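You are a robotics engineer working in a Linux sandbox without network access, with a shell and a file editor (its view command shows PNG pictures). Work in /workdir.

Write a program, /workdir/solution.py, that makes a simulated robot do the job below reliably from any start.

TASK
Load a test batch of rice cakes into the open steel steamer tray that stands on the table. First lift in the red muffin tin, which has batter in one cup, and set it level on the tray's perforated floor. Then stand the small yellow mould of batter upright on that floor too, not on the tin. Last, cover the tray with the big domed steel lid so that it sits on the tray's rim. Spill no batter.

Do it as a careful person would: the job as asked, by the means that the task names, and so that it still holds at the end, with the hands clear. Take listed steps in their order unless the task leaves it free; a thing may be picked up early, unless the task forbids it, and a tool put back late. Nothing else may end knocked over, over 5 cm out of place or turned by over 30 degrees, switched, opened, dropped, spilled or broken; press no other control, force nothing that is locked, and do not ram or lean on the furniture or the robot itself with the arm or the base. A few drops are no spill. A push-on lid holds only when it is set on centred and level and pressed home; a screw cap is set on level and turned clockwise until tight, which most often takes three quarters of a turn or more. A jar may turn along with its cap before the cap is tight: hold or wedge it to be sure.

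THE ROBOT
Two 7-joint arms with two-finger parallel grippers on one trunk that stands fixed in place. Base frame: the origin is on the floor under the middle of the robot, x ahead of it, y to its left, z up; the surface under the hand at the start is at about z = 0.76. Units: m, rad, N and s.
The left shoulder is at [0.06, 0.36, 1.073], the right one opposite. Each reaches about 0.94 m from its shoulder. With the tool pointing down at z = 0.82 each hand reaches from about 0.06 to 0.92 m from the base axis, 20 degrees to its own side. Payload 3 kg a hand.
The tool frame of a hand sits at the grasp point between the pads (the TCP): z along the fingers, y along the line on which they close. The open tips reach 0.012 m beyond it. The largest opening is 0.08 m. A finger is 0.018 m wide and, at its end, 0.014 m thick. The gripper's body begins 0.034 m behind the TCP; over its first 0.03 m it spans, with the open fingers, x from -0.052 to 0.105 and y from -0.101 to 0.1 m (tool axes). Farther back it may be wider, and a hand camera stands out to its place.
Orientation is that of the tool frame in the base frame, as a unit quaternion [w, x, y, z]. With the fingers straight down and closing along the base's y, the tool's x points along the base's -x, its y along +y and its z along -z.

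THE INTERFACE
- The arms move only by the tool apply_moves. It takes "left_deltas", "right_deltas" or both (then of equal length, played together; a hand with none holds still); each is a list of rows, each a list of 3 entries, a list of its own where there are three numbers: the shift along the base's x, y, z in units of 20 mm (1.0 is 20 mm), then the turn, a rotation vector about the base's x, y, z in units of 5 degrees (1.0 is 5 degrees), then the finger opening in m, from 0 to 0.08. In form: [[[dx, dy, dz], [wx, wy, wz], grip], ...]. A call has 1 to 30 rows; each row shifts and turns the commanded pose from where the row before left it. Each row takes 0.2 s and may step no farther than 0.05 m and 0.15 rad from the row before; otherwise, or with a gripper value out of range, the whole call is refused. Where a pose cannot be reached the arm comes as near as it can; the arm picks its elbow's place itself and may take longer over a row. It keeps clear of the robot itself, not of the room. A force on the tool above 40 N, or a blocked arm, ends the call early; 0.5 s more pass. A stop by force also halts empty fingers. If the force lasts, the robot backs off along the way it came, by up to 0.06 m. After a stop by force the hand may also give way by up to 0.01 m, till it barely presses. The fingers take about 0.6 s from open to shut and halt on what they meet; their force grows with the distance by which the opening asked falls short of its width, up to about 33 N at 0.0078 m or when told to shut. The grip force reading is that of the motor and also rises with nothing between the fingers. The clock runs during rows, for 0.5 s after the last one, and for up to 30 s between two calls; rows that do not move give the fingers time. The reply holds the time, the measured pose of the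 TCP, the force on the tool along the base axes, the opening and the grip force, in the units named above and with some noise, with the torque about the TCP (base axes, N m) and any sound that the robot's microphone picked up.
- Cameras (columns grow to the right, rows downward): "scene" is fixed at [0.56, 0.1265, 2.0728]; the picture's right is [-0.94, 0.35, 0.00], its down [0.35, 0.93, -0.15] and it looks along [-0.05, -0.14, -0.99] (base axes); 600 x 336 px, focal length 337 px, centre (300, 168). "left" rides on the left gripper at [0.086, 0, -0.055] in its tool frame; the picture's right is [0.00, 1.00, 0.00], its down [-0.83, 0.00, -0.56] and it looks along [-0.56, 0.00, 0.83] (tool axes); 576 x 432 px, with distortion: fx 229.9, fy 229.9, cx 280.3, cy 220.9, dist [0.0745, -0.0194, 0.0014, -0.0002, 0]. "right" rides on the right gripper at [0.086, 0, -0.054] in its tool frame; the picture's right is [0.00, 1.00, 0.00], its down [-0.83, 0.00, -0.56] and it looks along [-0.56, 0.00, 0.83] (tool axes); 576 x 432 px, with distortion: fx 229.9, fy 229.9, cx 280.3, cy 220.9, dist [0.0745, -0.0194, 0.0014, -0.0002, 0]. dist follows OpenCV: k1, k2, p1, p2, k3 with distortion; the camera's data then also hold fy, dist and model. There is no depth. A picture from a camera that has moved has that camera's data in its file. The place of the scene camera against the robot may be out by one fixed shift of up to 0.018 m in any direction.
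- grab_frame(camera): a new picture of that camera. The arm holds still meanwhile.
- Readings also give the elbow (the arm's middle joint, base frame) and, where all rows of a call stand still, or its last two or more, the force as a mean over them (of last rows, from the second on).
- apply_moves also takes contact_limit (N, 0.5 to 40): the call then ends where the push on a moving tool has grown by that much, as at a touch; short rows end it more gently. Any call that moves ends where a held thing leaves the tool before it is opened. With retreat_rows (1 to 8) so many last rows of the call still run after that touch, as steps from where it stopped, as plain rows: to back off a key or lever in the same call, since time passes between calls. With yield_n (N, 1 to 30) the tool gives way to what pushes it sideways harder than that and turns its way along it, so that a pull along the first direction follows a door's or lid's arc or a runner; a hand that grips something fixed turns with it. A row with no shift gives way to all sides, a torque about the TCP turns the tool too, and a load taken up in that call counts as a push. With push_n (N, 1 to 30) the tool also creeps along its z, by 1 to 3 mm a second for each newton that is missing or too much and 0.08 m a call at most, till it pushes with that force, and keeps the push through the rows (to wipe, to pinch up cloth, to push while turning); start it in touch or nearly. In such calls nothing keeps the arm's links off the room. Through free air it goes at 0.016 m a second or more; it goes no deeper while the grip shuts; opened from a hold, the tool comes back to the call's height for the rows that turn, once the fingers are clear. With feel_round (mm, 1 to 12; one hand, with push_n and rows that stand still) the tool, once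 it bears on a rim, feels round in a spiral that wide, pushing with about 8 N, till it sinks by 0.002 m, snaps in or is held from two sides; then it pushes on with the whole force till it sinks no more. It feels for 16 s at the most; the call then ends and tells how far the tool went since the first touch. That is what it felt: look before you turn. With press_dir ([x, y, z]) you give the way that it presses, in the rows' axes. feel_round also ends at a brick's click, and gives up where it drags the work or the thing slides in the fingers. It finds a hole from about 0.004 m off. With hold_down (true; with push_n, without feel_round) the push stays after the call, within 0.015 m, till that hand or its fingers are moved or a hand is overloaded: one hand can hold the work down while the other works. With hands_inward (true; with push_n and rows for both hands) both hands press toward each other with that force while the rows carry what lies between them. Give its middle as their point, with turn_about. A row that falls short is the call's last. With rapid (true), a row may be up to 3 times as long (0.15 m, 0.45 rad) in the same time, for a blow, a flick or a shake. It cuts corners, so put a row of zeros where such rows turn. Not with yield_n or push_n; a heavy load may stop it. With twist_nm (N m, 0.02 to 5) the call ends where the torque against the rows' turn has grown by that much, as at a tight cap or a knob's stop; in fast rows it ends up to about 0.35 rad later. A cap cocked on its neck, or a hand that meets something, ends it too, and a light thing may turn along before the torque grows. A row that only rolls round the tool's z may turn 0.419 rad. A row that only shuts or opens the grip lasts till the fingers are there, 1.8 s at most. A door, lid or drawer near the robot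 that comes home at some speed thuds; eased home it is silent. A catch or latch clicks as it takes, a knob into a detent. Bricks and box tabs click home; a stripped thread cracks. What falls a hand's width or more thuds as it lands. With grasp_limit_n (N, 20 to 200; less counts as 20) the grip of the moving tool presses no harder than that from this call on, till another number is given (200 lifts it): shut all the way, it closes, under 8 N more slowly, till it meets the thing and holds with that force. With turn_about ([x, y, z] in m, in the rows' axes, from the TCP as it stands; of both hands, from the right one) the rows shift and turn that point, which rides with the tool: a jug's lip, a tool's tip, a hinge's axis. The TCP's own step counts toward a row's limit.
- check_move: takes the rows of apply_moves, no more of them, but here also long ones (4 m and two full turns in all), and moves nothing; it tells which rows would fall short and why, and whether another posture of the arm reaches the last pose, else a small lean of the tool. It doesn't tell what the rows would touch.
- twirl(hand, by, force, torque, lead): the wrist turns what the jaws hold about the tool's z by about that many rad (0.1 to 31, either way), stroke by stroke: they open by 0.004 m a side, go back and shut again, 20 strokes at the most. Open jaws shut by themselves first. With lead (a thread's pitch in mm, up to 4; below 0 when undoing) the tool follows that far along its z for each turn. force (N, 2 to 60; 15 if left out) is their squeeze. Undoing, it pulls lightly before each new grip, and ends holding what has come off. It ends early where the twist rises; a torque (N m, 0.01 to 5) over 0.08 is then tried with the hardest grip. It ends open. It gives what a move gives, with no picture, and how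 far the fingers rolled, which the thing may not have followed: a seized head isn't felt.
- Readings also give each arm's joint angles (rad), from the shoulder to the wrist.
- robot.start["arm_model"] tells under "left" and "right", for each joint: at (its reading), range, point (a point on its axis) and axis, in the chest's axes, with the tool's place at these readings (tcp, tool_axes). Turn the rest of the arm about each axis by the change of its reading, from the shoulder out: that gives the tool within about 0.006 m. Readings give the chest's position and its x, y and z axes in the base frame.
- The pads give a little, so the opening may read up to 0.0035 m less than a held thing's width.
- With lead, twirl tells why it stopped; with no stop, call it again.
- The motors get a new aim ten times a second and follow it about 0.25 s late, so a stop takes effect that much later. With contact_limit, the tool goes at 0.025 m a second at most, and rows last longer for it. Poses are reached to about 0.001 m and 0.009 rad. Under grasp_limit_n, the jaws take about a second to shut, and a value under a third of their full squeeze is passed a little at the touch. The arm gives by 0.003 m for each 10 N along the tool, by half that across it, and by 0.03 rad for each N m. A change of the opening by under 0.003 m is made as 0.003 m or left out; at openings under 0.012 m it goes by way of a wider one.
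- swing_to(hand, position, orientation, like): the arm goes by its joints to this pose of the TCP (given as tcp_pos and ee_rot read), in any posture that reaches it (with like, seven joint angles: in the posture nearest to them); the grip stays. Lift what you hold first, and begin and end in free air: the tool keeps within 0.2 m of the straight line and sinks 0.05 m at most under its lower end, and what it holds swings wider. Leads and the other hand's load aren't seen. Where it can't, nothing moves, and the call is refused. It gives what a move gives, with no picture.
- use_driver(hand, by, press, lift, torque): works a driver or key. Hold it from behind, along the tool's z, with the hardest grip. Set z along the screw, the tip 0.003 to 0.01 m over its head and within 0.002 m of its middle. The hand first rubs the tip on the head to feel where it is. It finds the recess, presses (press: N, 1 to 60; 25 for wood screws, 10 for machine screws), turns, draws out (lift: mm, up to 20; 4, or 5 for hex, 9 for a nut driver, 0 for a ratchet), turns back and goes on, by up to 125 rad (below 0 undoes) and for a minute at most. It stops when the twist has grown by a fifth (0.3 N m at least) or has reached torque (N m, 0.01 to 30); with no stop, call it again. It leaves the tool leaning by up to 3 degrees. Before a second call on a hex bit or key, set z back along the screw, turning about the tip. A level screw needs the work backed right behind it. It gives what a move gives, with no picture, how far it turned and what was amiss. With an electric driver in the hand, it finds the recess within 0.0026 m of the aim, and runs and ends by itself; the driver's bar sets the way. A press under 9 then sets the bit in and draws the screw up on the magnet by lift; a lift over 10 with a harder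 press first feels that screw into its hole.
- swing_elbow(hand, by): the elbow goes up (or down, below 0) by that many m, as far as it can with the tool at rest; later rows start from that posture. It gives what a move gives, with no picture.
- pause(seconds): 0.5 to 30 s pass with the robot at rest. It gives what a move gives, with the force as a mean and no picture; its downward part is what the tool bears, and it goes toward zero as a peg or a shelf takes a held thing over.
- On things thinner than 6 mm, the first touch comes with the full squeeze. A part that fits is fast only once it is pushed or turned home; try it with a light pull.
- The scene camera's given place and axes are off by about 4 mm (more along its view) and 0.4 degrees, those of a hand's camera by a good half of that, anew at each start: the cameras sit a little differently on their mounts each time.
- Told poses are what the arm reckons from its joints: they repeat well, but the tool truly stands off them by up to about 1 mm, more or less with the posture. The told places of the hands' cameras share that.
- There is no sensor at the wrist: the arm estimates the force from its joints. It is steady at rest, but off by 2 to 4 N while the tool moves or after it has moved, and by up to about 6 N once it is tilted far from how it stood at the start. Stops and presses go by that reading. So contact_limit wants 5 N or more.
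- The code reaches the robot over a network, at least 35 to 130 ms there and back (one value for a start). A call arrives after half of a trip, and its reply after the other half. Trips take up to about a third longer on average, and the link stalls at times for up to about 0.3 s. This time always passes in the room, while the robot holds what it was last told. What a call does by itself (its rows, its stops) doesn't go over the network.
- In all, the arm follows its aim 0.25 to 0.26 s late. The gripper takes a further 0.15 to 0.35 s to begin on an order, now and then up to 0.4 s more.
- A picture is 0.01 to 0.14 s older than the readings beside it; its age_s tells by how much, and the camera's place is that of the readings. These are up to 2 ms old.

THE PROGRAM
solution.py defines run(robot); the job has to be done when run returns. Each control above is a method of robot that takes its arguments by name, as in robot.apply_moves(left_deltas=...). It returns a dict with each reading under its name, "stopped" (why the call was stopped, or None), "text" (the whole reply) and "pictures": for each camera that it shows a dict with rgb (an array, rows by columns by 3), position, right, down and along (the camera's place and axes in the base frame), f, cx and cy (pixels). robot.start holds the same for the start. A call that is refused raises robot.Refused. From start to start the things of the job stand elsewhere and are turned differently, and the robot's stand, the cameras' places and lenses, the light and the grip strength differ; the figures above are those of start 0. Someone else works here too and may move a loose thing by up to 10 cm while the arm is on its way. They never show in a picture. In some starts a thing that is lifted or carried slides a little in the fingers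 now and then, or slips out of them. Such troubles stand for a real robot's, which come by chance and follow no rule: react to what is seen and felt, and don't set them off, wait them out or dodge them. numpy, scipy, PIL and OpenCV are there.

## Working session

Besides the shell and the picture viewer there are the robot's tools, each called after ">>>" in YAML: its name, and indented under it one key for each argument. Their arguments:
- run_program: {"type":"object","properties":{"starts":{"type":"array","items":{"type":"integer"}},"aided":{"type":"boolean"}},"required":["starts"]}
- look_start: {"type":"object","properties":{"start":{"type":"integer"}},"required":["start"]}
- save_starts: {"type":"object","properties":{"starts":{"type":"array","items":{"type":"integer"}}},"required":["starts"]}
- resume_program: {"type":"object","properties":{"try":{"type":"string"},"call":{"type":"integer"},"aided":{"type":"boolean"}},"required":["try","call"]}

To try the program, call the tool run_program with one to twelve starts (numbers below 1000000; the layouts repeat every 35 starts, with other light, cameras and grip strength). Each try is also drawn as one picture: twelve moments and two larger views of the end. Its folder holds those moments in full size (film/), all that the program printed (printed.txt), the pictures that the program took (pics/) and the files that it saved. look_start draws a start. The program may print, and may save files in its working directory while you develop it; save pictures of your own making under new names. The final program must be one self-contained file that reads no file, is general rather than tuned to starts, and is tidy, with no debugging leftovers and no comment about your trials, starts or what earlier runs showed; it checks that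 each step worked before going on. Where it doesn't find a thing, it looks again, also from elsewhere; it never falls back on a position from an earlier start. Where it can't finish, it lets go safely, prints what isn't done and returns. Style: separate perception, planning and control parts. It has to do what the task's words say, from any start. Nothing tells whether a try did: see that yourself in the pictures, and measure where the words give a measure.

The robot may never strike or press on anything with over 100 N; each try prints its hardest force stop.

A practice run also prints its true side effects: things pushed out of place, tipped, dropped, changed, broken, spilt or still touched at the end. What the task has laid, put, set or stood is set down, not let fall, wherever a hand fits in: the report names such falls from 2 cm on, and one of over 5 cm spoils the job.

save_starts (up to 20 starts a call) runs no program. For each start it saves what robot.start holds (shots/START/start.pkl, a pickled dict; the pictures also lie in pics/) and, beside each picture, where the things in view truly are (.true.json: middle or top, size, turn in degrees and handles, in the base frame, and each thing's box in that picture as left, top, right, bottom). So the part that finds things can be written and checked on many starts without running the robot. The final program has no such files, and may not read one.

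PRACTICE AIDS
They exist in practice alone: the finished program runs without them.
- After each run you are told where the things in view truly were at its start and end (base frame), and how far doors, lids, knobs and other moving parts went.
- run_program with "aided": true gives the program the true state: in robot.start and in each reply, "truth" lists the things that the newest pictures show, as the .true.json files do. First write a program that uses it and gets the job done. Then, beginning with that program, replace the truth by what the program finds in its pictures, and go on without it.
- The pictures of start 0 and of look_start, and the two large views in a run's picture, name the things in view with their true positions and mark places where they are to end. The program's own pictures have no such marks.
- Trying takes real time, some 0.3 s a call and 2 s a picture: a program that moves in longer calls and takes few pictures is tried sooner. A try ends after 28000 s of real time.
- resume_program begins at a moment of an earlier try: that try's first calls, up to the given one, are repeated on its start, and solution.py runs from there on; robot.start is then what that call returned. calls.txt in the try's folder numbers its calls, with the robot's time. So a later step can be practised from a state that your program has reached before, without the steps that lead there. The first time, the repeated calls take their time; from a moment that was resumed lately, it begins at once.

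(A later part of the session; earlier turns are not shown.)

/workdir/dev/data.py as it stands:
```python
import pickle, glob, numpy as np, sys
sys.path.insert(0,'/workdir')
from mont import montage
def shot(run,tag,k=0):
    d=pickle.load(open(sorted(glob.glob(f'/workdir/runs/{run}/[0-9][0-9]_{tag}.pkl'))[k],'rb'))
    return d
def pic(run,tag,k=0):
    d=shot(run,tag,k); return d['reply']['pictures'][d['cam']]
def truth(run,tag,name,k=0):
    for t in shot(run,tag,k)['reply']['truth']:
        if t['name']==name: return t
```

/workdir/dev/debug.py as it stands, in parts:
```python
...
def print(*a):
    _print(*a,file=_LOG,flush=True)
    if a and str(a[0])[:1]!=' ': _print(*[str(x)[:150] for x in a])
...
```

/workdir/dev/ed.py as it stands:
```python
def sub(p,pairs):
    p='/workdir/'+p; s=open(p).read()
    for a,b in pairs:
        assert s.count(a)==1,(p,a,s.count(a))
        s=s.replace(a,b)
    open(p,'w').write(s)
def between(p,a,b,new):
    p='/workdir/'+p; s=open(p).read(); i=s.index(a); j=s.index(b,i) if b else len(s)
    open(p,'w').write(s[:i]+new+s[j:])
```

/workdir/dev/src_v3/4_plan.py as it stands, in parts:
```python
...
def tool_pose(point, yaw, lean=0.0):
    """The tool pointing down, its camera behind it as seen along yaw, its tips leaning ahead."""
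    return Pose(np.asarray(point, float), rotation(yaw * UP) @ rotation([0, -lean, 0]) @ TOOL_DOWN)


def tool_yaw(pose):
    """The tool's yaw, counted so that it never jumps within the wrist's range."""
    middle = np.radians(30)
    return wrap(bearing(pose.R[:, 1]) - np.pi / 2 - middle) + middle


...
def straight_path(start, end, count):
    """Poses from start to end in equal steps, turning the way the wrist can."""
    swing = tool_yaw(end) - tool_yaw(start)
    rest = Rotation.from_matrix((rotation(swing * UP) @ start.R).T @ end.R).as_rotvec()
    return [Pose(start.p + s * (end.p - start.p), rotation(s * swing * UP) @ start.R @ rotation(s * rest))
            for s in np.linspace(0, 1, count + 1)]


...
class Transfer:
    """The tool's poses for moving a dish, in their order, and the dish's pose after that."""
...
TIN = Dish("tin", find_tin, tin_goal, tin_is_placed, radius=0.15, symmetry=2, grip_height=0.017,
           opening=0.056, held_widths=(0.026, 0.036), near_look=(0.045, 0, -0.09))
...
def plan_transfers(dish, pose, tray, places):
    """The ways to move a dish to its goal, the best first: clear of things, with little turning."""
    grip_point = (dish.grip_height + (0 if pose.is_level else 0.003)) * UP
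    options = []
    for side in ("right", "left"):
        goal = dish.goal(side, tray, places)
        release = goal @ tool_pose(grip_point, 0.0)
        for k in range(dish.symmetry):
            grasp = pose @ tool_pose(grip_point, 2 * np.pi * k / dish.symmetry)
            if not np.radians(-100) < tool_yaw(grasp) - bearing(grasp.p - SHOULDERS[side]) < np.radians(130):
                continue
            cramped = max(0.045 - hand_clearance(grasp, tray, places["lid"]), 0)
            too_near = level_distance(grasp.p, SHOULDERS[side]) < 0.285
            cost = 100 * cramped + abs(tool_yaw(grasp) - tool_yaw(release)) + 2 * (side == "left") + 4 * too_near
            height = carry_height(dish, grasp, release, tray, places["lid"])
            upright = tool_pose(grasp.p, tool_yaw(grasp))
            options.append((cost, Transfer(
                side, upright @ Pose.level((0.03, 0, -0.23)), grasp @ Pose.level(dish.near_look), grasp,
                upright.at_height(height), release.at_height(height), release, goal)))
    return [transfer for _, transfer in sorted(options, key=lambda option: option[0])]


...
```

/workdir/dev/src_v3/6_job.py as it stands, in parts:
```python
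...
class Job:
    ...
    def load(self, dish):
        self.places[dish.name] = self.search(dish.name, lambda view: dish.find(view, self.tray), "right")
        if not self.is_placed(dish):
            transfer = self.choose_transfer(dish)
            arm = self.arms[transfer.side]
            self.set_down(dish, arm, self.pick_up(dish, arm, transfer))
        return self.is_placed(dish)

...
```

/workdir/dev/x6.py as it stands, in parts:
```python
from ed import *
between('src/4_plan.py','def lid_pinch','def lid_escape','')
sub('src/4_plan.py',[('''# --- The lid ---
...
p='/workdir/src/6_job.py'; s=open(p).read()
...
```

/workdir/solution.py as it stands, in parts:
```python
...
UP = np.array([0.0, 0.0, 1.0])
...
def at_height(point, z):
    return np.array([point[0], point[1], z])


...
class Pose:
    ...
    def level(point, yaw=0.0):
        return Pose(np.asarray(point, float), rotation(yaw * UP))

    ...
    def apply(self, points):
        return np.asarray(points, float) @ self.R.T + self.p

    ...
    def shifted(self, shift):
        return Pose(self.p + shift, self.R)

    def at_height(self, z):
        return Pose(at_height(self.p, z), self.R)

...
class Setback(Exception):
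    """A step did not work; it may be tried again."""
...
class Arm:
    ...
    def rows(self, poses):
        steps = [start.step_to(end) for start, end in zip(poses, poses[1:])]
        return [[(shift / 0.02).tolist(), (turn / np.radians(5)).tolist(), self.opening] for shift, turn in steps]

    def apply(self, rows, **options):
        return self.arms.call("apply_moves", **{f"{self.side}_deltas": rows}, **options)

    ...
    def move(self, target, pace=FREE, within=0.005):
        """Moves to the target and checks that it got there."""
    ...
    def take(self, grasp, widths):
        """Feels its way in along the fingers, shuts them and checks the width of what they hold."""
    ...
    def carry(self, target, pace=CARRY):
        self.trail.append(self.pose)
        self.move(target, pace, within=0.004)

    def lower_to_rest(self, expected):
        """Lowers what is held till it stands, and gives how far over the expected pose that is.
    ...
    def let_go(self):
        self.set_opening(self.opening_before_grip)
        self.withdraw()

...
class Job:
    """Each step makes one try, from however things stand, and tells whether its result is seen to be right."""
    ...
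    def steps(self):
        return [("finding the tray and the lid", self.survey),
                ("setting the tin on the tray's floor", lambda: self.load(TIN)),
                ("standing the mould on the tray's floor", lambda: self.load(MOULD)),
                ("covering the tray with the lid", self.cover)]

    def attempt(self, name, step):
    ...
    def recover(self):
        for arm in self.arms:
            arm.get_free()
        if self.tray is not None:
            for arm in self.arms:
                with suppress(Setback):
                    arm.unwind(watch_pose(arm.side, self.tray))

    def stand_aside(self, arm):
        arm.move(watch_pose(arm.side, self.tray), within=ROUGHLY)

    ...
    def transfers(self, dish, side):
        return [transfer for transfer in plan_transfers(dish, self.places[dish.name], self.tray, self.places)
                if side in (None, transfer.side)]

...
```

```bash
cd /workdir && grep -v -E "^ +[0-9.]+ [lr] |OTHER" runs/031_start2243/log.txt | cut -c1-210 | head -70; cat dev/pv.py dev/ov.py; python - <<'E'
import pickle,glob
d=pickle.load(open(sorted(glob.glob('/workdir/runs/031_start2243/*.pkl'))[12],'rb'))
print(d['truth']['spare muffin tin'])
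E
```

```text
      TRUTH n tin ([0.56, -0.186, 0.852], 41, None) -62.0
      TRUTH  tray ([0.72, -0.1, 0.763], None, None) -70.0
      TRUTH mould ([0.321, -0.06, 0.775], 0, None) 157.0
      TRUTH r lid ([0.47, 0.3, 0.874], 0, [[0.47, 0.3, 0.978]]) -90.0
   PIC 1 right survey.search
      TRAY 52 [0.7158, -0.0975, 0.76] yaw -9.9 tilt 0.00 up [0.0, 0.0] ERR [-4.2, 2.5, 0.0]
   PIC 2 right survey
      TRAY 70 [0.7189, -0.0968, 0.76] yaw -9.9 tilt 0.00 up [0.0, 0.0] ERR [-1.1, 3.2, -0.0]
   PIC 3 right survey
      TRAY 64 [0.7191, -0.1015, 0.76] yaw -10.0 tilt 0.00 up [0.0, 0.0] ERR [-0.9, -1.5, -0.0]
   PIC 4 left survey
      TRAY 76 [0.7144, -0.1044, 0.76] yaw -10.0 tilt 0.00 up [0.0, 0.0] ERR [-5.6, -4.4, -0.0]
   PIC 5 left survey
      TRAY 77 [0.7123, -0.098, 0.76] yaw -9.8 tilt 0.00 up [0.0, 0.0] ERR [-7.7, 2.0, -0.0]
      CAL [0.7207, -0.0995, 0.76] yaw -9.9 tilt 0.00 up [0.0, 0.0] ERR [0.7, 0.5, -0.0] {'left': [4.5, 0.7, -0.7, -2.2, 5.4, 1.1], 'right': [-0.7, 2.2, -2.9, -0.3, -1.6, -2.4]}
      HANDLES 110
   PIC 6 left survey
      RIM left [0.7194, -0.0964, 0.76] yaw 0.0 tilt 0.00 up [0.0, 0.0] ERR [-0.6, 3.6, 0.0]
   PIC 7 right survey
      RIM right [0.7179, -0.1033, 0.76] yaw 0.0 tilt 0.00 up [0.0, 0.0] ERR [-2.1, -3.3, 0.0]
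   PIC 8 left survey.search
      SPOTLID [0.465, 0.294, 0.978] yaw 90.0 tilt 0.00 up [0.0, 0.0] ERR [-5.0, -6.0, 0.0] skirtERR [-5.0, -6.0]
   PIC 9 right load.search
      FIT n tin 1 sup 0.26 [0.6141, -0.1953, 0.763] yaw 112.6 tilt 0.00 up [0.0, 0.0] ERR [54.1, -9.3, 11.0]
      FIT n tin 1 sup 0.00 [0.5518, -0.191, 0.836] yaw 29.1 tilt 39.44 up [31.72, 17.86] ERR [-8.2, -5.0, 84.0]
   PIC 10 left load.search
      FIT n tin 1 sup 0.00 [0.5739, -0.1572, 0.8319] yaw 139.7 tilt 24.60 up [23.51, -4.06] ERR [13.9, 28.8, 79.9]
   PIC 11 right load.search
      FIT n tin 1 sup 0.71 [0.5476, -0.1392, 0.7629] yaw 118.1 tilt 0.00 up [0.0, 0.0] ERR [-12.4, 46.8, 10.9]
      FIT n tin 1 sup 1.00 [0.5511, -0.1917, 0.837] yaw 27.0 tilt 41.60 up [33.46, 18.1] ERR [-8.9, -5.7, 85.0]
   PIC 12 left load.choose_transfer.follow_tray
      RIM left [0.721, -0.1001, 0.76] yaw 0.0 tilt 0.00 up [0.0, 0.0] ERR [1.0, -0.1, -0.0]
      TRAY 76 [0.7207, -0.1006, 0.76] yaw -9.8 tilt 0.00 up [0.0, 0.0] ERR [0.7, -0.6, -0.0]
   CHECK ['right_deltas'] every row is in reach
   PIC 13 right load.pick_up.look_again.see
      FIT n tin 1 sup 0.60 [0.5528, -0.1908, 0.8393] yaw 27.5 tilt 40.61 up [32.58, 18.14] ERR [-7.2, -4.8, 87.3]
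While setting the tin on the tray's floor: the tin is not where it was expected.
   PIC 14 right load.search
      FIT n tin 1 sup 0.32 [0.6203, -0.185, 0.7629] yaw 120.2 tilt 0.00 up [0.0, 0.0] ERR [60.3, 1.0, 10.9]
      FIT n tin 1 sup 0.00 [0.5518, -0.1906, 0.8364] yaw 29.7 tilt 39.49 up [31.71, 17.94] ERR [-8.2, -4.6, 84.4]
   PIC 15 left load.search
      FIT n tin 1 sup 0.00 [0.5531, -0.1274, 0.84] yaw 136.6 tilt 53.10 up [42.49, 17.14] ERR [-6.9, 58.6, 88.0]
   PIC 16 right load.search
      FIT n tin 1 sup 0.65 [0.5482, -0.1387, 0.763] yaw 117.8 tilt 0.00 up [0.0, 0.0] ERR [-11.8, 47.3, 11.0]
      FIT n tin 1 sup 1.00 [0.551, -0.1907, 0.836] yaw 27.9 tilt 41.60 up [33.6, 17.82] ERR [-9.0, -4.7, 84.0]
   PIC 17 left load.choose_transfer.follow_tray
      RIM left [0.7216, -0.0997, 0.76] yaw 0.0 tilt 0.00 up [0.0, 0.0] ERR [1.6, 0.3, -0.0]
      TRAY 75 [0.7211, -0.1001, 0.76] yaw -9.8 tilt 0.00 up [0.0, 0.0] ERR [1.1, -0.1, -0.0]
   CHECK ['right_deltas'] every row is in reach
   PIC 18 right load.pick_up.look_again.see
      FIT n tin 1 sup 0.60 [0.5516, -0.1898, 0.8387] yaw 28.6 tilt 41.07 up [33.14, 17.84] ERR [-8.4, -3.8, 86.7]
While setting the tin on the tray's floor: the tin is not where it was expected.
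   PIC 19 right load.search
      FIT n tin 1 sup 0.31 [0.6141, -0.1947, 0.763] yaw 112.8 tilt 0.00 up [0.0, 0.0] ERR [54.1, -8.7, 11.0]
      FIT n tin 1 sup 0.00 [0.5515, -0.1907, 0.8368] yaw 29.3 tilt 39.49 up [31.78, 17.82] ERR [-8.5, -4.7, 84.8]
   PIC 20 left load.search
      FIT n tin 1 sup 0.00 [0.5451, -0.1401, 0.8353] yaw 127.2 tilt 36.92 up [33.69, -7.05] ERR [-14.9, 45.9, 83.3]
   PIC 21 right load.search
      FIT n tin 1 sup 0.63 [0.5476, -0.1394, 0.763] yaw 118.2 tilt 0.00 up [0.0, 0.0] ERR [-12.4, 46.6, 11.0]
      FIT n tin 1 sup 1.00 [0.5517, -0.1901, 0.837] yaw 28.1 tilt 40.94 up [33.12, 17.68] ERR [-8.3, -4.1, 85.0]
   PIC 22 left load.choose_transfer.follow_tray
      RIM left [0.7209, -0.0992, 0.76] yaw 0.0 tilt 0.00 up [0.0, 0.0] ERR [0.9, 0.8, -0.0]
      TRAY 76 [0.7205, -0.0996, 0.76] yaw -9.8 tilt 0.00 up [0.0, 0.0] ERR [0.5, 0.4, -0.0]
   CHECK ['right_deltas'] every row is in reach
   PIC 23 right load.pick_up.look_again.see
      FIT n tin 1 sup 0.70 [0.5527, -0.1902, 0.839] yaw 27.8 tilt 40.56 up [32.64, 17.97] ERR [-7.3, -4.2, 87.0]
While setting the tin on the tray's floor: the tin is not where it was expected.
   PIC 24 right load.search
      FIT n tin 1 sup 0.35 [0.6201, -0.1842, 0.7629] yaw 120.2 tilt 0.00 up [0.0, 0.0] ERR [60.1, 1.8, 10.9]
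      FIT n tin 1 sup 0.00 [0.5516, -0.1902, 0.8363] yaw 29.2 tilt 39.57 up [31.8, 17.92] ERR [-8.4, -4.2, 84.3]
import sys, glob, pickle, json, numpy as np
sys.path.insert(0,'/workdir/dev'); sys.path.insert(0,'/workdir')
import types
S=types.ModuleType('S'); sys.modules['S']=S
exec(compile(''.join(open(f).read() for f in sorted(glob.glob('/workdir/src/[0-9]*.py'))),'all','exec'),S.__dict__)
from data import *
def hidden(last,h):
    if h=='scene' or not hasattr(S,'gripper_solids'): return ()
    q=last[h+'_ee_rot']; tool=S.Pose(np.array(last[h+'_tcp_pos']),S.Rotation.from_quat([q[1],q[2],q[3],q[0]]).as_matrix())
    return S.gripper_solids(tool,last[h+'_grip_width'])
def V(run,tag,k=0,mounts=None):
    d=shot(run,tag,k); c=d['cam']
    return S.View(c,d['reply']['pictures'][c],(mounts or {}).get(c,np.zeros(6)),hidden(d['last'],c))
def SV(s,c):
    d=pickle.load(open(f'/workdir/shots/{s}/start.pkl','rb')); return S.View(c,d['pictures'][c],np.zeros(6),hidden(d,c))
def ST(s,name):
    for c in('scene','left','right'):
        for t in json.load(open(f'/workdir/shots/{s}/pics/000_{c}.true.json'))['things']:
            if t['name']==name: return t
from pv import *
import cv2
def overlay(shape,p,v,reach=0.006,k=1,centre=None,size=(576,432)):
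    e=S.find_edges(shape,p,v,shape.cue(v),reach); W,H=size
    u,w=np.int32(v.project(p.p if centre is None else centre)) if k>1 else (288,216)
    x0,y0=max(u-W//2//k,0),max(w-H//2//k,0)
    im=cv2.resize(np.uint8(255*(v.rgb/255)**0.7)[y0:y0+H//k,x0:x0+W//k],None,fx=k,fy=k,interpolation=cv2.INTER_CUBIC)
    for a,b,wt in zip(v.project(p.apply(e.points)),e.pixels,e.weights):
        cv2.circle(im,tuple(np.int32((a-[x0,y0]+.5)*k)),1,(0,0,255),-1); cv2.circle(im,tuple(np.int32((b-[x0,y0]+.5)*k)),1,(0,255,0) if wt>0.35 else (255,255,0),-1)
    return im
{'name': 'spare muffin tin', 'centre': [0.56, -0.186, 0.852], 'size': [0.186, 0.268, 0.032], 'yaw': -62.0, 'tilt': 41, 'foot_top_z': [0.752, 0.952]}
```

```bash
cd /workdir && for r in runs/02[2-8]_* runs/030*; do [ -f $r/log.txt ] && grep -B1 "FIT n tin" $r/log.txt | awk '/PIC/{tag=$4} /FIT/{print tag, $6, ($0 ~ /tilt 0.00/)}'; done | sort | uniq -c | sort -k2,2 -k3,3n | awk '{print $1,$2,$3,$4}' | column -c 200
cd dev && python - <<'E'
from ed import *
sub('src/4_plan.py',[("""            upright = tool_pose(grasp.p, tool_yaw(grasp))
            options.append((cost, Transfer(
                side, upright @ Pose.level((0.03, 0, -0.23)), grasp @ Pose.level(dish.near_look), grasp,
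""","""            upright, half_leaning, _ = straight_path(tool_pose(grasp.p, tool_yaw(grasp)), grasp, 2)
            options.append((cost, Transfer(
                side, half_leaning @ Pose.level((0.03, 0, -0.23)), grasp @ Pose.level(dish.near_look), grasp,
""")])
E
cat > /workdir/dev/force3.py <<'E'

# forced drops of the tin on its way, several in one run
import os as _os
_FR=[None]; _T0=[]
_sd=Job.set_down
def _sd2(s,dish,arm,tr):
    if not _T0: _T0.append(tr)
    if _FR[0] is not None:
        f=_FR[0]; _FR[0]=None
        arm.carry(straight_path(arm.pose,tr.arrival,100)[int(100*f)])
        arm.opening=0.045; arm.apply(arm.rows([arm.pose]*4)); arm.opening=0.0; arm.apply(arm.rows([arm.pose]*4))
        raise Setback(f'forced drop at {f:.2f}')
    _sd(s,dish,arm,tr)
Job.set_down=_sd2
def _run(robot):
    job=Job(robot); job.attempt(*job.steps()[0]); rng=np.random.default_rng(int.from_bytes(_os.urandom(4),'little'))
    for f in rng.permutation(np.linspace(0.25,0.65,5))+rng.uniform(-0.05,0.05,5):
        _FR[0]=f; ok=job.attempt('tin',lambda: job.load(TIN))
        print(' RESULT',round(f,2),ok)
        if not ok: print('Not done',f); return
        arm=job.arms['right']; t=_T0[0]; job.stand_aside(job.arms['left']); arm.opening=0.056
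        g=min(job.transfers(TIN,'right'),key=lambda o: abs(tool_yaw(o.grasp)-tool_yaw(t.release))).grasp
        for _ in range(4):
            try:
                arm.move(g.at_height(1.0)); arm.take(g,TIN.held_widths); arm.carry(g.at_height(t.arrival.p[2])); arm.carry(t.lifted); arm.carry(t.grasp.shifted(0.03*UP)); arm.lower_to_rest(t.grasp); arm.let_go(); break
            except Setback as e: print('harness',e); job.recover(); break
        job.set_by_hand.clear()
E
cd /workdir && cat src/[0-9]*.py dev/debug.py dev/force3.py > solution.py && python -m py_compile solution.py && rm -rf __pycache__
```

```text
bash: column: command not found
```

```bash
cd /workdir && for r in runs/02[2-8]_* runs/030*; do [ -f $r/log.txt ] && grep -B1 "FIT n tin" $r/log.txt | awk '/PIC/{tag=$4} /FIT/{print tag, $6}'; done | sort | uniq -c | sort -k2,2 -k3,3n | awk '{printf "%s %s x%s; ", $2,$3,$1}'
```

```text
load._pu2.pick_up.look_again.see 1.00 x8; load.pick_up.look_again.see 0.98 x3; load.pick_up.look_again.see 0.99 x2; load.pick_up.look_again.see 1.00 x29; load.search 1.00 x21; load.set_down.see 0.98 x1; load.set_down.see 0.99 x1; load.set_down.see 1.00 x17; 
```

>>> run_program:
  starts: [3,22,28,9]
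  aided: true

```text
start 3: the program ran to its end; ended at 423 s after 269 calls; force stops 0; side effects: spare muffin tin was let fall 2 cm into its place; picture: runs/032_start3/film.png
truly, at the start (base frame, m): spare muffin tin middle [0.36, -0.28, 0.776], turned 0.0 degrees; upper steamer tray top [0.72, -0.1, 0.763], turned -70.0 degrees; puto mould middle [0.321, -0.06, 0.775], turned 157.0 degrees; steamer lid middle [0.47, 0.3, 0.874], turned -90.0 degrees; rim of the upper steamer tray top [0.72, -0.1, 0.866], turned -78.0 degrees
truly, at the end (base frame, m): spare muffin tin middle [0.535, -0.209, 0.898], turned -33.0 degrees; upper steamer tray top [0.722, -0.099, 0.763], turned -70.0 degrees; puto mould middle [0.321, -0.06, 0.775], turned 157.0 degrees; steamer lid middle [0.47, 0.3, 0.874], turned -90.0 degrees; rim of the upper steamer tray top [0.722, -0.099, 0.866], turned -78.0 degrees; anthurium leaf middle [0.912, -0.453, 1.012], turned to 0.1 degrees (shut -25.0, open 35.0); anthurium flower middle [0.976, -0.507, 1.108], turned to 0.0 degrees (shut -25.0, open 35.0); part-topped muffin tin middle [0.64, -0.552, 0.776], turned 127.0 degrees
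truly, parts that move: anthurium leaf turns from -25 (shut) to 35 (open) degrees: 0.1 at the start, 0.1 to 0.1 on the way, 0.1 at the end; anthurium leaf turns from -25 (shut) to 35 (open) degrees: 0 at the start, 0 to 0 on the way, 0 at the end; anthurium leaf turns from -25 (shut) to 35 (open) degrees: 0 at the start, 0 to 0 on the way, 0 at the end; anthurium flower turns from -25 (shut) to 35 (open) degrees: -0 at the start, -0 to -0 on the way, -0 at the end; anthurium leaf turns from -25 (shut) to 35 (open) degrees: 0.1 at the start, 0.1 to 0.1 on the way, 0.1 at the end; anthurium leaf turns from -25 (shut) to 35 (open) degrees: 0.1 at the start, 0.1 to 0.1 on the way, 0.1 at the end; anthurium flower turns from -25 (shut) to 35 (open) degrees: 0 at the start, 0 to 0 on the way, 0 at the end; anthurium leaf turns from -25 (shut) to 35 (open) degrees: 0.1 at the start, 0.1 to 0.1 on the way, 0.1 at the end
While tin: forced drop at 0.59.
While tin: forced drop at 0.22.
While tin: forced drop at 0.47.
While tin: the tin is not where it was expected.
While tin: the tin is not where it was expected.
While tin: the tin is not where it was expected.
While tin: the tin is not where it was expected.
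While tin: the tin is not where it was expected.
While tin: the tin is not where it was expected.
While tin: the tin is not where it was expected.
Not done 0.472925616381347

start 22: the program ran to its end; ended at 576 s after 350 calls; force stops 1, the hardest at 40 N; side effects: spare muffin tin was let fall 3 cm into its place; picture: runs/032_start22/film.png
truly, at the start (base frame, m): spare muffin tin middle [0.36, -0.28, 0.776], turned 0.0 degrees; upper steamer tray top [0.72, -0.1, 0.763], turned -70.0 degrees; puto mould middle [0.316, -0.035, 0.775], turned 176.0 degrees; steamer lid middle [0.47, 0.3, 0.874], turned -90.0 degrees; rim of the upper steamer tray top [0.72, -0.1, 0.866], turned -78.0 degrees; upper steamer tray middle [0.72, -0.1, 0.85], turned -70.0 degrees
truly, at the end (base frame, m): spare muffin tin middle [0.541, -0.208, 0.898], turned -34.0 degrees; upper steamer tray top [0.731, -0.095, 0.763], turned -71.0 degrees; puto mould middle [0.316, -0.035, 0.775], turned 176.0 degrees; steamer lid middle [0.47, 0.3, 0.874], turned -90.0 degrees; rim of the upper steamer tray top [0.731, -0.095, 0.866], turned -79.0 degrees; anthurium leaf middle [0.912, -0.454, 1.012], turned to 0.1 degrees (shut -25.0, open 35.0); anthurium flower middle [0.976, -0.507, 1.108], turned to 0.0 degrees (shut -25.0, open 35.0); part-topped muffin tin middle [0.64, -0.552, 0.776], turned 127.0 degrees; anthurium flower middle [1.035, -0.378, 1.143], turned to -0.0 degrees (shut -25.0, open 35.0)
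truly, parts that move: anthurium leaf turns from -25 (shut) to 35 (open) degrees: 0 at the start, 0 to 0.1 on the way, 0.1 at the end; anthurium leaf turns from -25 (shut) to 35 (open) degrees: 0.1 at the start, 0.1 to 0.1 on the way, 0.1 at the end; anthurium leaf turns from -25 (shut) to 35 (open) degrees: 0 at the start, 0 to 0 on the way, 0 at the end; anthurium leaf turns from -25 (shut) to 35 (open) degrees: 0 at the start, 0 to 0 on the way, 0 at the end; anthurium flower turns from -25 (shut) to 35 (open) degrees: -0 at the start, -0 to -0 on the way, -0 at the end; anthurium leaf turns from -25 (shut) to 35 (open) degrees: 0.1 at the start, 0.1 to 0.1 on the way, 0.1 at the end; anthurium leaf turns from -25 (shut) to 35 (open) degrees: 0.1 at the start, 0.1 to 0.1 on the way, 0.1 at the end; anthurium flower turns from -25 (shut) to 35 (open) degrees: 0 at the start, 0 to 0 on the way, 0 at the end
While tin: forced drop at 0.20.
While tin: forced drop at 0.30.
While tin: the right arm was stopped in row 4 (right hand): the force on the tool passed its limit at 40 N (the readings are from after the stop); the
While watching: MOVED [0.7275, -0.0979, 0.76] yaw 108.9 tilt 0.00 up [0.0, 0.0] ERR [-0.5, -0.9, -0.0]
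While tin: forced drop at 0.56.
While tin: forced drop at 0.49.
While tin: the tin is not where it was expected.
While tin: the tin is not where it was expected.
While tin: the tin is not where it was expected.
While tin: the tin is not where it was expected.
While tin: the tin is not where it was expected.
While tin: the tin is not where it was expected.
While tin: the tin is not where it was expected.
Not done 0.4886708641453699

start 28: the program ran to its end; ended at 295 s after 200 calls; force stops 0; side effects: tin spare tipped; tray upper was pushed out of place; tin spare was dropped, not set down; spare muffin tin was let fall 6 cm into its place; picture: runs/032_start28/film.png
truly, at the start (base frame, m): spare muffin tin middle [0.41, -0.23, 0.776], turned 0.0 degrees; upper steamer tray top [0.77, -0.05, 0.763], turned -70.0 degrees; puto mould middle [0.341, 0.019, 0.775], turned -92.0 degrees; steamer lid middle [0.52, 0.35, 0.874], turned -90.0 degrees; rim of the upper steamer tray top [0.77, -0.05, 0.866], turned -78.0 degrees; anthurium leaf middle [0.962, -0.404, 1.012], turned to 0.1 degrees (shut -25.0, open 35.0); upper steamer tray middle [0.77, -0.05, 0.85], turned -70.0 degrees; part-topped muffin tin middle [0.69, -0.502, 0.776], turned 127.0 degrees; anthurium flower middle [1.026, -0.457, 1.108], turned to 0.0 degrees (shut -25.0, open 35.0)
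truly, at the end (base frame, m): spare muffin tin middle [0.672, -0.102, 0.852], turned -61.0 degrees; upper steamer tray top [0.831, -0.013, 0.763], turned -67.0 degrees; puto mould middle [0.341, 0.019, 0.775], turned -92.0 degrees; steamer lid middle [0.52, 0.35, 0.874], turned -90.0 degrees; rim of the upper steamer tray top [0.831, -0.013, 0.866], turned -75.0 degrees; anthurium leaf middle [0.962, -0.404, 1.012], turned to 0.1 degrees (shut -25.0, open 35.0); anthurium flower middle [1.026, -0.457, 1.108], turned to 0.0 degrees (shut -25.0, open 35.0); anthurium flower middle [1.085, -0.328, 1.143], turned to -0.0 degrees (shut -25.0, open 35.0); anthurium leaf middle [0.99, -0.473, 0.93], turned to 0.1 degrees (shut -25.0, open 35.0); anthurium leaf middle [1.112, -0.287, 1.096], turned to 0.0 degrees (shut -25.0, open 35.0); anthurium leaf middle [1.071, -0.255, 0.998], turned to 0.0 degrees (shut -25.0, open 35.0)
truly, parts that move: anthurium leaf turns from -25 (shut) to 35 (open) degrees: 0.1 at the start, 0 to 0.1 on the way, 0.1 at the end; anthurium flower turns from -25 (shut) to 35 (open) degrees: 0 at the start, 0 to 0 on the way, -0 at the end; anthurium leaf turns from -25 (shut) to 35 (open) degrees: 0.1 at the start, 0.1 to 0.1 on the way, 0.1 at the end; anthurium leaf turns from -25 (shut) to 35 (open) degrees: 0 at the start, 0 to 0 on the way, 0 at the end; anthurium leaf turns from -25 (shut) to 35 (open) degrees: 0 at the start, 0 to 0 on the way, 0 at the end; anthurium flower turns from -25 (shut) to 35 (open) degrees: -0 at the start, -0 to -0 on the way, -0 at the end; anthurium leaf turns from -25 (shut) to 35 (open) degrees: 0.1 at the start, 0.1 to 0.1 on the way, 0.1 at the end; anthurium leaf turns from -25 (shut) to 35 (open) degrees: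 0.1 at the start, 0.1 to 0.1 on the way, 0.1 at the end
While tin: forced drop at 0.38.
While watching: MOVED [0.7782, -0.0446, 0.76] yaw 109.8 tilt 0.00 up [0.0, 0.0] ERR [0.2, -0.6, -0.0]
While tin: the tin has slid in the fingers and needs a new grip.
While tin: it slipped out of the fingers.
While watching: MOVED [0.8309, -0.0118, 0.76] yaw 113.4 tilt 0.00 up [0.0, 0.0] ERR [-0.1, 1.2, -0.0]
While tin: the tin or its place in the tray is out of reach.
While tin: the tin or its place in the tray is out of reach.
While tin: the tin or its place in the tray is out of reach.
While tin: the tin or its place in the tray is out of reach.
While tin: the tin or its place in the tray is out of reach.
Not done 0.3845490046377723

start 9: the program ran to its end; ended at 469 s after 279 calls; force stops 0; side effects: tin spare was dropped, not set down; spare muffin tin was let fall 9 cm into its place; picture: runs/032_start9/film.png
truly, at the start (base frame, m): spare muffin tin middle [0.36, -0.28, 0.776], turned 0.0 degrees; upper steamer tray top [0.72, -0.1, 0.763], turned -70.0 degrees; puto mould middle [0.343, -0.001, 0.775], turned -8.0 degrees; steamer lid middle [0.47, 0.3, 0.874], turned -90.0 degrees; rim of the upper steamer tray top [0.72, -0.1, 0.866], turned -78.0 degrees; anthurium leaf middle [0.912, -0.453, 1.012], turned to 0.1 degrees (shut -25.0, open 35.0)
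truly, at the end (base frame, m): spare muffin tin middle [0.652, -0.149, 0.779], turned -53.0 degrees; upper steamer tray top [0.717, -0.101, 0.763], turned -70.0 degrees; puto mould middle [0.343, -0.001, 0.775], turned -8.0 degrees; steamer lid middle [0.47, 0.3, 0.874], turned -90.0 degrees; rim of the upper steamer tray top [0.717, -0.101, 0.866], turned -78.0 degrees; anthurium leaf middle [0.912, -0.453, 1.012], turned to 0.1 degrees (shut -25.0, open 35.0); anthurium flower middle [0.976, -0.507, 1.108], turned to 0.0 degrees (shut -25.0, open 35.0); part-topped muffin tin middle [0.64, -0.552, 0.776], turned 127.0 degrees
truly, parts that move: anthurium leaf turns from -25 (shut) to 35 (open) degrees: 0.1 at the start, 0.1 to 0.1 on the way, 0.1 at the end; anthurium leaf turns from -25 (shut) to 35 (open) degrees: 0.1 at the start, 0.1 to 0.1 on the way, 0.1 at the end; anthurium leaf turns from -25 (shut) to 35 (open) degrees: 0 at the start, 0 to 0 on the way, 0 at the end; anthurium leaf turns from -25 (shut) to 35 (open) degrees: 0 at the start, 0 to 0 on the way, 0 at the end; anthurium flower turns from -25 (shut) to 35 (open) degrees: -0 at the start, -0 to -0 on the way, -0 at the end; anthurium leaf turns from -25 (shut) to 35 (open) degrees: 0.1 at the start, 0.1 to 0.1 on the way, 0.1 at the end; anthurium leaf turns from -25 (shut) to 35 (open) degrees: 0.1 at the start, 0.1 to 0.1 on the way, 0.1 at the end; anthurium flower turns from -25 (shut) to 35 (open) degrees: 0 at the start, 0 to 0 on the way, 0 at the end
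While tin: forced drop at 0.51.
While tin: forced drop at 0.66.
While tin: the tin is not where it was expected.
While tin: the tin is nowhere to be seen.
While tin: the tin is nowhere to be seen.
While tin: the tin is nowhere to be seen.
While tin: the tin is not where it was expected.
While tin: the tin is not where it was expected.
While tin: the tin is not where it was expected.
Not done 0.6638226422598851
```

```bash
cd /workdir && cat > dev/tl.sh <<'E'
#!/bin/bash
# compact log after the Nth forced drop: run N lines
awk -v n=$2 '/forced drop/{k++} k>=n' runs/$1/log.txt | grep -v -E "OTHER|TRAY|RIM|TRUTH (mould|r lid)" | grep -v -E "^ +[0-9.]+ [lr] .* w 0.0(8|79|56|55)[0-9]* F [^h]*\] $" | sed -E 's/ ERR.*//; s/ up \[[^]]*\]//; s/^ +//; s/load\.//' | cut -c1-170 | head -${3:-30}
E
chmod +x dev/tl.sh; echo == 3; dev/tl.sh 032_start3 3 24; echo == 9; dev/tl.sh 032_start9 2 45
```

```text
== 3
While tin: forced drop at 0.47.
267.6 r 1 [0.5357, -0.2085, 0.9361] w 0.0 F [0.7, -0.2, 1.0] q [-0.8, 0.1, 1.1, 2.4, -0.2, 0.7, -0.5] 
PIC 40 right _run.search
FIT n tin 1 sup 0.50 [0.5976, -0.2557, 0.763] yaw 56.8 tilt 0.00
FIT n tin 1 sup 1.00 [0.5372, -0.2083, 0.88] yaw 57.1 tilt 1.04
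PIC 41 right _run.choose_transfer.follow_tray
CHECK ['left_deltas'] left hand would fall short: row 15, 16, 17, 18 (row 15: the arm is stretched; short by 0.026 m and 0.349 rad; no clear posture reaches the last pose
CHECK ['left_deltas'] left hand would fall short: row 3, 4, 15, 16, 17, 18 (row 3: the arm would meet the other arm; short by 0.016 m and 0.07 rad; no clear posture reach
PIC 42 left _run.choose_transfer.follow_tray
CHECK ['right_deltas'] every row is in reach
PIC 43 right _run.pick_up.look_again.see
FIT n tin 1 sup 0.43 [0.5106, -0.2449, 0.7597] yaw 146.7 tilt 0.00
FIT n tin 1 sup 0.17 [0.5526, -0.2075, 0.848] yaw 46.7 tilt 40.31
While tin: the tin is not where it was expected.
PIC 44 right _run.search
FIT n tin 1 sup 0.50 [0.5966, -0.256, 0.763] yaw 56.9 tilt 0.00
FIT n tin 1 sup 0.99 [0.5368, -0.208, 0.88] yaw 57.1 tilt 1.22
PIC 45 right _run.choose_transfer.follow_tray
CHECK ['left_deltas'] left hand would fall short: row 15, 16, 17, 18 (row 15: the arm is stretched; short by 0.021 m and 0.279 rad; no clear posture reaches the last pose
CHECK ['left_deltas'] left hand would fall short: row 3, 4, 5, 15, 16, 17, 18 (row 3: the arm would meet the other arm; short by 0.016 m and 0.07 rad; no clear posture re
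PIC 46 left _run.choose_transfer.follow_tray
CHECK ['right_deltas'] every row is in reach
PIC 47 right _run.pick_up.look_again.see
FIT n tin 1 sup 0.52 [0.5082, -0.249, 0.7597] yaw 146.7 tilt 0.00
== 9
While tin: forced drop at 0.66.
166.3 r 1 [0.6056, -0.1823, 0.9354] w 0.0 F [-1.4, 1.4, 1.1] q [-0.6, 0.4, 0.9, 2.1, -0.4, 0.8, -0.2] 
PIC 25 right _run.search
FIT n tin 1 sup 0.67 [0.6518, -0.1489, 0.7629] yaw 36.8 tilt 0.00
FIT n tin 1 sup 0.00 [0.6002, -0.1872, 0.7609] yaw 12.3 tilt 57.38
PIC 26 left _run.search
FIT n tin 1 sup 0.00 [0.5538, -0.1161, 0.8178] yaw 136.4 tilt 52.25
PIC 27 right _run.search
FIT n tin 1 sup 0.73 [0.6519, -0.1503, 0.7628] yaw 36.9 tilt 0.00
FIT n tin 1 sup 0.00 [0.6492, -0.2007, 0.8573] yaw 22.4 tilt 76.15
PIC 28 left _run.search
PIC 29 right _run.search
PIC 30 left _run.search
FIT n tin 1 sup 0.00 [0.6156, -0.014, 0.8215] yaw 123.4 tilt 26.96
PIC 31 right _run.search
FIT n tin 1 sup 0.60 [0.6519, -0.1518, 0.763] yaw 37.6 tilt 0.00
PIC 32 left _run.search
FIT n tin 1 sup 0.75 [0.6517, -0.1502, 0.7632] yaw 37.0 tilt 0.00
FIT n tin 1 sup 0.83 [0.6488, -0.1374, 0.7743] yaw 37.0 tilt 1.44
PIC 33 left _run.choose_transfer.follow_tray
CHECK ['right_deltas'] every row is in reach
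PIC 34 right _run.pick_up.look_again.see
FIT n tin 1 sup 0.82 [0.6521, -0.1501, 0.7629] yaw 36.7 tilt 0.00
PIC 35 right _run.pick_up.look_again.see
FIT n tin 1 sup 0.62 [0.6566, -0.1467, 0.763] yaw 36.8 tilt 0.00
While tin: the tin is not where it was expected.
PIC 36 right _run.search
FIT n tin 1 sup 0.67 [0.652, -0.1493, 0.7629] yaw 36.8 tilt 0.00
FIT n tin 1 sup 0.00 [0.6527, -0.1549, 0.7485] yaw 20.9 tilt 38.59
PIC 37 left _run.search
FIT n tin 1 sup 0.51 [0.6329, -0.1645, 0.763] yaw 37.0 tilt 0.00
FIT n tin 1 sup 0.00 [0.5836, -0.1207, 0.8269] yaw 114.5 tilt 57.94
PIC 38 right _run.search
FIT n tin 1 sup 0.74 [0.6516, -0.1506, 0.7628] yaw 36.9 tilt 0.00
FIT n tin 1 sup 0.00 [0.6475, -0.202, 0.8528] yaw 17.8 tilt 78.67
PIC 39 left _run.search
PIC 40 right _run.search
PIC 41 left _run.search
PIC 42 right _run.search
FIT n tin 1 sup 0.60 [0.6523, -0.1509, 0.763] yaw 37.1 tilt 0.00
PIC 43 left _run.search
FIT n tin 1 sup 0.71 [0.6521, -0.1512, 0.7632] yaw 37.2 tilt 0.00
FIT n tin 1 sup 0.78 [0.6469, -0.131, 0.7808] yaw 39.2 tilt 2.77
While tin: the tin is nowhere to be seen.
PIC 44 right _run.search
```

```bash
cd /workdir && echo == 22; dev/tl.sh 032_start22 2 42; echo == 28; dev/tl.sh 032_start28 1 50
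```

```text
== 22
While tin: forced drop at 0.30.
157.7 r 1 [0.4718, -0.2353, 0.936] w 0.0 F [0.5, -0.1, 1.1] q [0.1, -0.1, 0.2, 2.6, 0.0, 0.7, -0.9] 
PIC 23 right _run.search
FIT n tin 1 sup 0.88 [0.4232, -0.2059, 0.7598] yaw 104.2 tilt 0.00
PIC 24 left _run.choose_transfer.follow_tray
CHECK ['right_deltas'] every row is in reach
PIC 25 right _run.pick_up.look_again.see
FIT n tin 1 sup 0.91 [0.4231, -0.2052, 0.7599] yaw 104.2 tilt 0.00
PIC 26 right _run.pick_up.look_again.see
FIT n tin 1 sup 0.82 [0.4227, -0.2048, 0.7601] yaw 104.3 tilt 0.00
TRUTH  tray ([0.728, -0.097, 0.763], None, None) -71.0
177.0 r 4 [0.4299, -0.2254, 0.8389] w 0.0564 F [-0.2, -1.2, 0.5] q [0.3, 0.1, 0.0, 2.8, 0.0, 0.3, -1.5] stopped in row 4 (right hand): the force on the tool passed its li
While tin: the right arm was stopped in row 4 (right hand): the force on the tool passed its limit at 40 N (the readings are from after the stop); the commanded pose is n
PIC 27 right _run.search
FIT n tin 1 sup 0.97 [0.4235, -0.206, 0.7597] yaw 104.2 tilt 0.00
PIC 28 left _run.choose_transfer.follow_tray
While watching: MOVED [0.7275, -0.0979, 0.76] yaw 108.9 tilt 0.00
PIC 29 left _run.choose_transfer.follow_tray
CHECK ['right_deltas'] every row is in reach
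PIC 30 right _run.pick_up.look_again.see
FIT n tin 1 sup 0.98 [0.4228, -0.2054, 0.7599] yaw 104.1 tilt 0.00
PIC 31 right _run.pick_up.look_again.see
FIT n tin 1 sup 0.89 [0.4226, -0.2049, 0.7601] yaw 104.2 tilt 0.00
TRUTH  tray ([0.731, -0.095, 0.763], None, None) -71.0
TRUTH n tin ([0.422, -0.206, 0.776], 0, None) 14.0
205.6 r 1 [0.4225, -0.2058, 0.778] w 0.0302 F [-0.5, -1.4, 0.7] q [0.5, 0.3, -0.0, 2.7, 0.0, 0.1, -1.4] 
TRUTH n tin ([0.422, -0.204, 0.934], 0, None) 14.0
208.2 r 10 [0.4222, -0.2044, 0.9357] w 0.0302 F [0.0, -1.7, -3.3] q [0.5, -0.2, -0.1, 2.7, -0.0, 0.6, -1.4] 
TRUTH n tin ([0.737, -0.129, 0.934], 1, None) -71.0
213.9 r 25 [0.7372, -0.1295, 0.9358] w 0.0302 F [-0.8, -1.2, -3.1] q [0.4, 0.7, -0.2, 1.5, 0.1, 1.0, -0.1] 
TRUTH n tin ([0.738, -0.129, 0.933], 1, None) -71.0
PIC 32 left _run._sd2.set_down.follow_tray
TRUTH n tin ([0.738, -0.129, 0.809], 0, None) -71.0
218.1 r 8 [0.7378, -0.1294, 0.8107] w 0.0302 F [0.0, -0.8, -2.4] q [0.4, 0.9, -0.1, 1.5, 0.2, 0.8, -0.1] 
TRUTH n tin ([0.739, -0.129, 0.779], 0, None) -71.0
220.7 r 11 [0.7384, -0.1295, 0.7809] w 0.0302 F [1.0, -2.1, -1.6] q [0.4, 0.9, -0.1, 1.5, 0.2, 0.8, -0.1] stopped in row 10 (right hand): the force on the tool changed by
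PIC 33 right _run._sd2.set_down.see
FIT n tin 1 sup 1.00 [0.7395, -0.1288, 0.763] yaw 18.8 tilt 0.00
RESULT 0.3 True
235.1 r 1 [0.7399, -0.1283, 0.7789] w 0.0315 F [-0.8, -0.4, 1.8] q [0.4, 0.9, -0.1, 1.4, 0.1, 0.8, -0.1] 
TRUTH n tin ([0.74, -0.129, 0.933], 0, None) -71.0
237.7 r 10 [0.74, -0.1292, 0.9354] w 0.0302 F [0.3, -0.1, -3.9] q [0.4, 0.7, -0.1, 1.5, 0.1, 1.0, -0.1] 
== 28
While tin: forced drop at 0.38.
57.6 r 1 [0.5521, -0.1737, 0.9359] w 0.0 F [0.2, 0.2, -0.7] q [0.0, 0.1, 0.4, 2.3, -0.1, 0.7, -0.7] 
PIC 13 right _run.search
FIT n tin 1 sup 0.45 [0.5308, -0.2028, 0.7601] yaw 146.6 tilt 0.00
FIT n tin 1 sup 1.00 [0.548, -0.1741, 0.8377] yaw 75.1 tilt 42.56
PIC 14 left _run.choose_transfer.follow_tray
While watching: MOVED [0.7782, -0.0446, 0.76] yaw 109.8 tilt 0.00
PIC 15 left _run.choose_transfer.follow_tray
CHECK ['right_deltas'] every row is in reach
PIC 16 right _run.pick_up.look_again.see
FIT n tin 1 sup 1.00 [0.5465, -0.1737, 0.841] yaw 75.6 tilt 43.97
PIC 17 right _run.pick_up.look_again.see
FIT n tin 1 sup 1.00 [0.5452, -0.1727, 0.8401] yaw 75.4 tilt 43.17
TRUTH n tin ([0.535, -0.177, 0.852], 43, None) -32.0
85.6 r 1 [0.5328, -0.1783, 0.8554] w 0.0291 F [1.2, -0.6, 1.1] q [-1.3, -0.8, 1.9, 2.5, 2.5, 0.5, -2.6] 
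TRUTH n tin ([0.537, -0.173, 0.917], 26, None) -32.0
89.5 r 16 [0.5329, -0.1775, 0.935] w 0.0221 F [0.4, 0.6, -3.3] q [-1.3, -0.6, 1.7, 2.3, 0.8, 0.9, -1.2] 
While tin: the tin has slid in the fingers and needs a new grip.
TRUTH n tin ([0.526, -0.143, 0.85], 40, None) -42.0
TRUTH  tray ([0.78, -0.043, 0.763], None, None) -70.0
90.1 l 5 [0.6877, 0.2765, 1.201] w 0.0801 F [1.1, -0.4, -2.1] q [0.0, 0.2, 0.2, 1.4, -0.0, 1.5, -1.1] stopped in row 1 (right hand): the held thing left the tool; the com
90.9 r 1 [0.5326, -0.1772, 0.9355] w 0.0 F [0.9, 0.9, -0.3] q [-1.3, -0.6, 1.7, 2.3, 0.8, 0.9, -1.2] 
PIC 18 right _run.search
FIT n tin 1 sup 0.43 [0.5352, -0.1317, 0.7601] yaw 57.5 tilt 0.00
FIT n tin 1 sup 1.00 [0.5358, -0.1375, 0.8346] yaw 57.1 tilt 38.19
PIC 19 left _run.choose_transfer.follow_tray
CHECK ['right_deltas'] every row is in reach
PIC 20 right _run.pick_up.look_again.see
FIT n tin 1 sup 1.00 [0.5342, -0.1383, 0.8372] yaw 57.3 tilt 40.34
PIC 21 right _run.pick_up.look_again.see
FIT n tin 1 sup 1.00 [0.5335, -0.1373, 0.8377] yaw 57.1 tilt 39.48
TRUTH n tin ([0.525, -0.143, 0.85], 40, None) -43.0
116.4 r 1 [0.5225, -0.1439, 0.8531] w 0.0287 F [2.5, -0.6, 1.2] q [-1.4, -0.7, 2.0, 2.4, 2.3, 0.5, -2.2] 
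TRUTH n tin ([0.522, -0.145, 0.93], 8, None) -42.0
119.8 r 13 [0.5222, -0.1445, 0.9362] w 0.0282 F [1.0, 0.5, -3.7] q [-1.3, -0.6, 1.7, 2.3, 0.8, 0.9, -0.9] 
TRUTH n tin ([0.672, -0.102, 0.852], 42, None) -61.0
TRUTH  tray ([0.831, -0.013, 0.763], None, None) -67.0
122.4 r 16 [0.6849, -0.1014, 0.9362] w 0.0 F [-0.2, -0.6, 0.5] q [-1.9, -0.9, 2.0, 1.6, 0.9, 1.2, -0.6] stopped in row 10 (right hand): the held thing left the tool; the 
While tin: it slipped out of the fingers.
TRUTH n tin ([0.672, -0.102, 0.852], 43, None) -61.0
124.8 r 1 [0.6849, -0.1015, 0.9362] w 0.0 F [1.5, -2.0, -0.2] q [-1.9, -0.9, 2.0, 1.6, 0.9, 1.2, -0.6] 
PIC 22 right _run.search
PIC 23 left _run.search
FIT n tin 1 sup 0.91 [0.762, -0.2411, 0.763] yaw 117.4 tilt 0.00
PIC 24 left _run.choose_transfer.follow_tray
While watching: MOVED [0.8309, -0.0118, 0.76] yaw 113.4 tilt 0.00
PIC 25 left _run.choose_transfer.follow_tray
CHECK ['right_deltas'] right hand would fall short: row 14, 15, 16, 17, 18 (row 14: joint 3 at its end (1 is at the shoulder); short by 0.014 m and 0.122 rad; no clear po
CHECK ['right_deltas'] right hand would fall short: row 14, 15, 16, 17, 18 (row 14: joint 3 at its end (1 is at the shoulder); short by 0.018 m and 0.192 rad; no clear po
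PIC 26 right _run.choose_transfer.follow_tray
```

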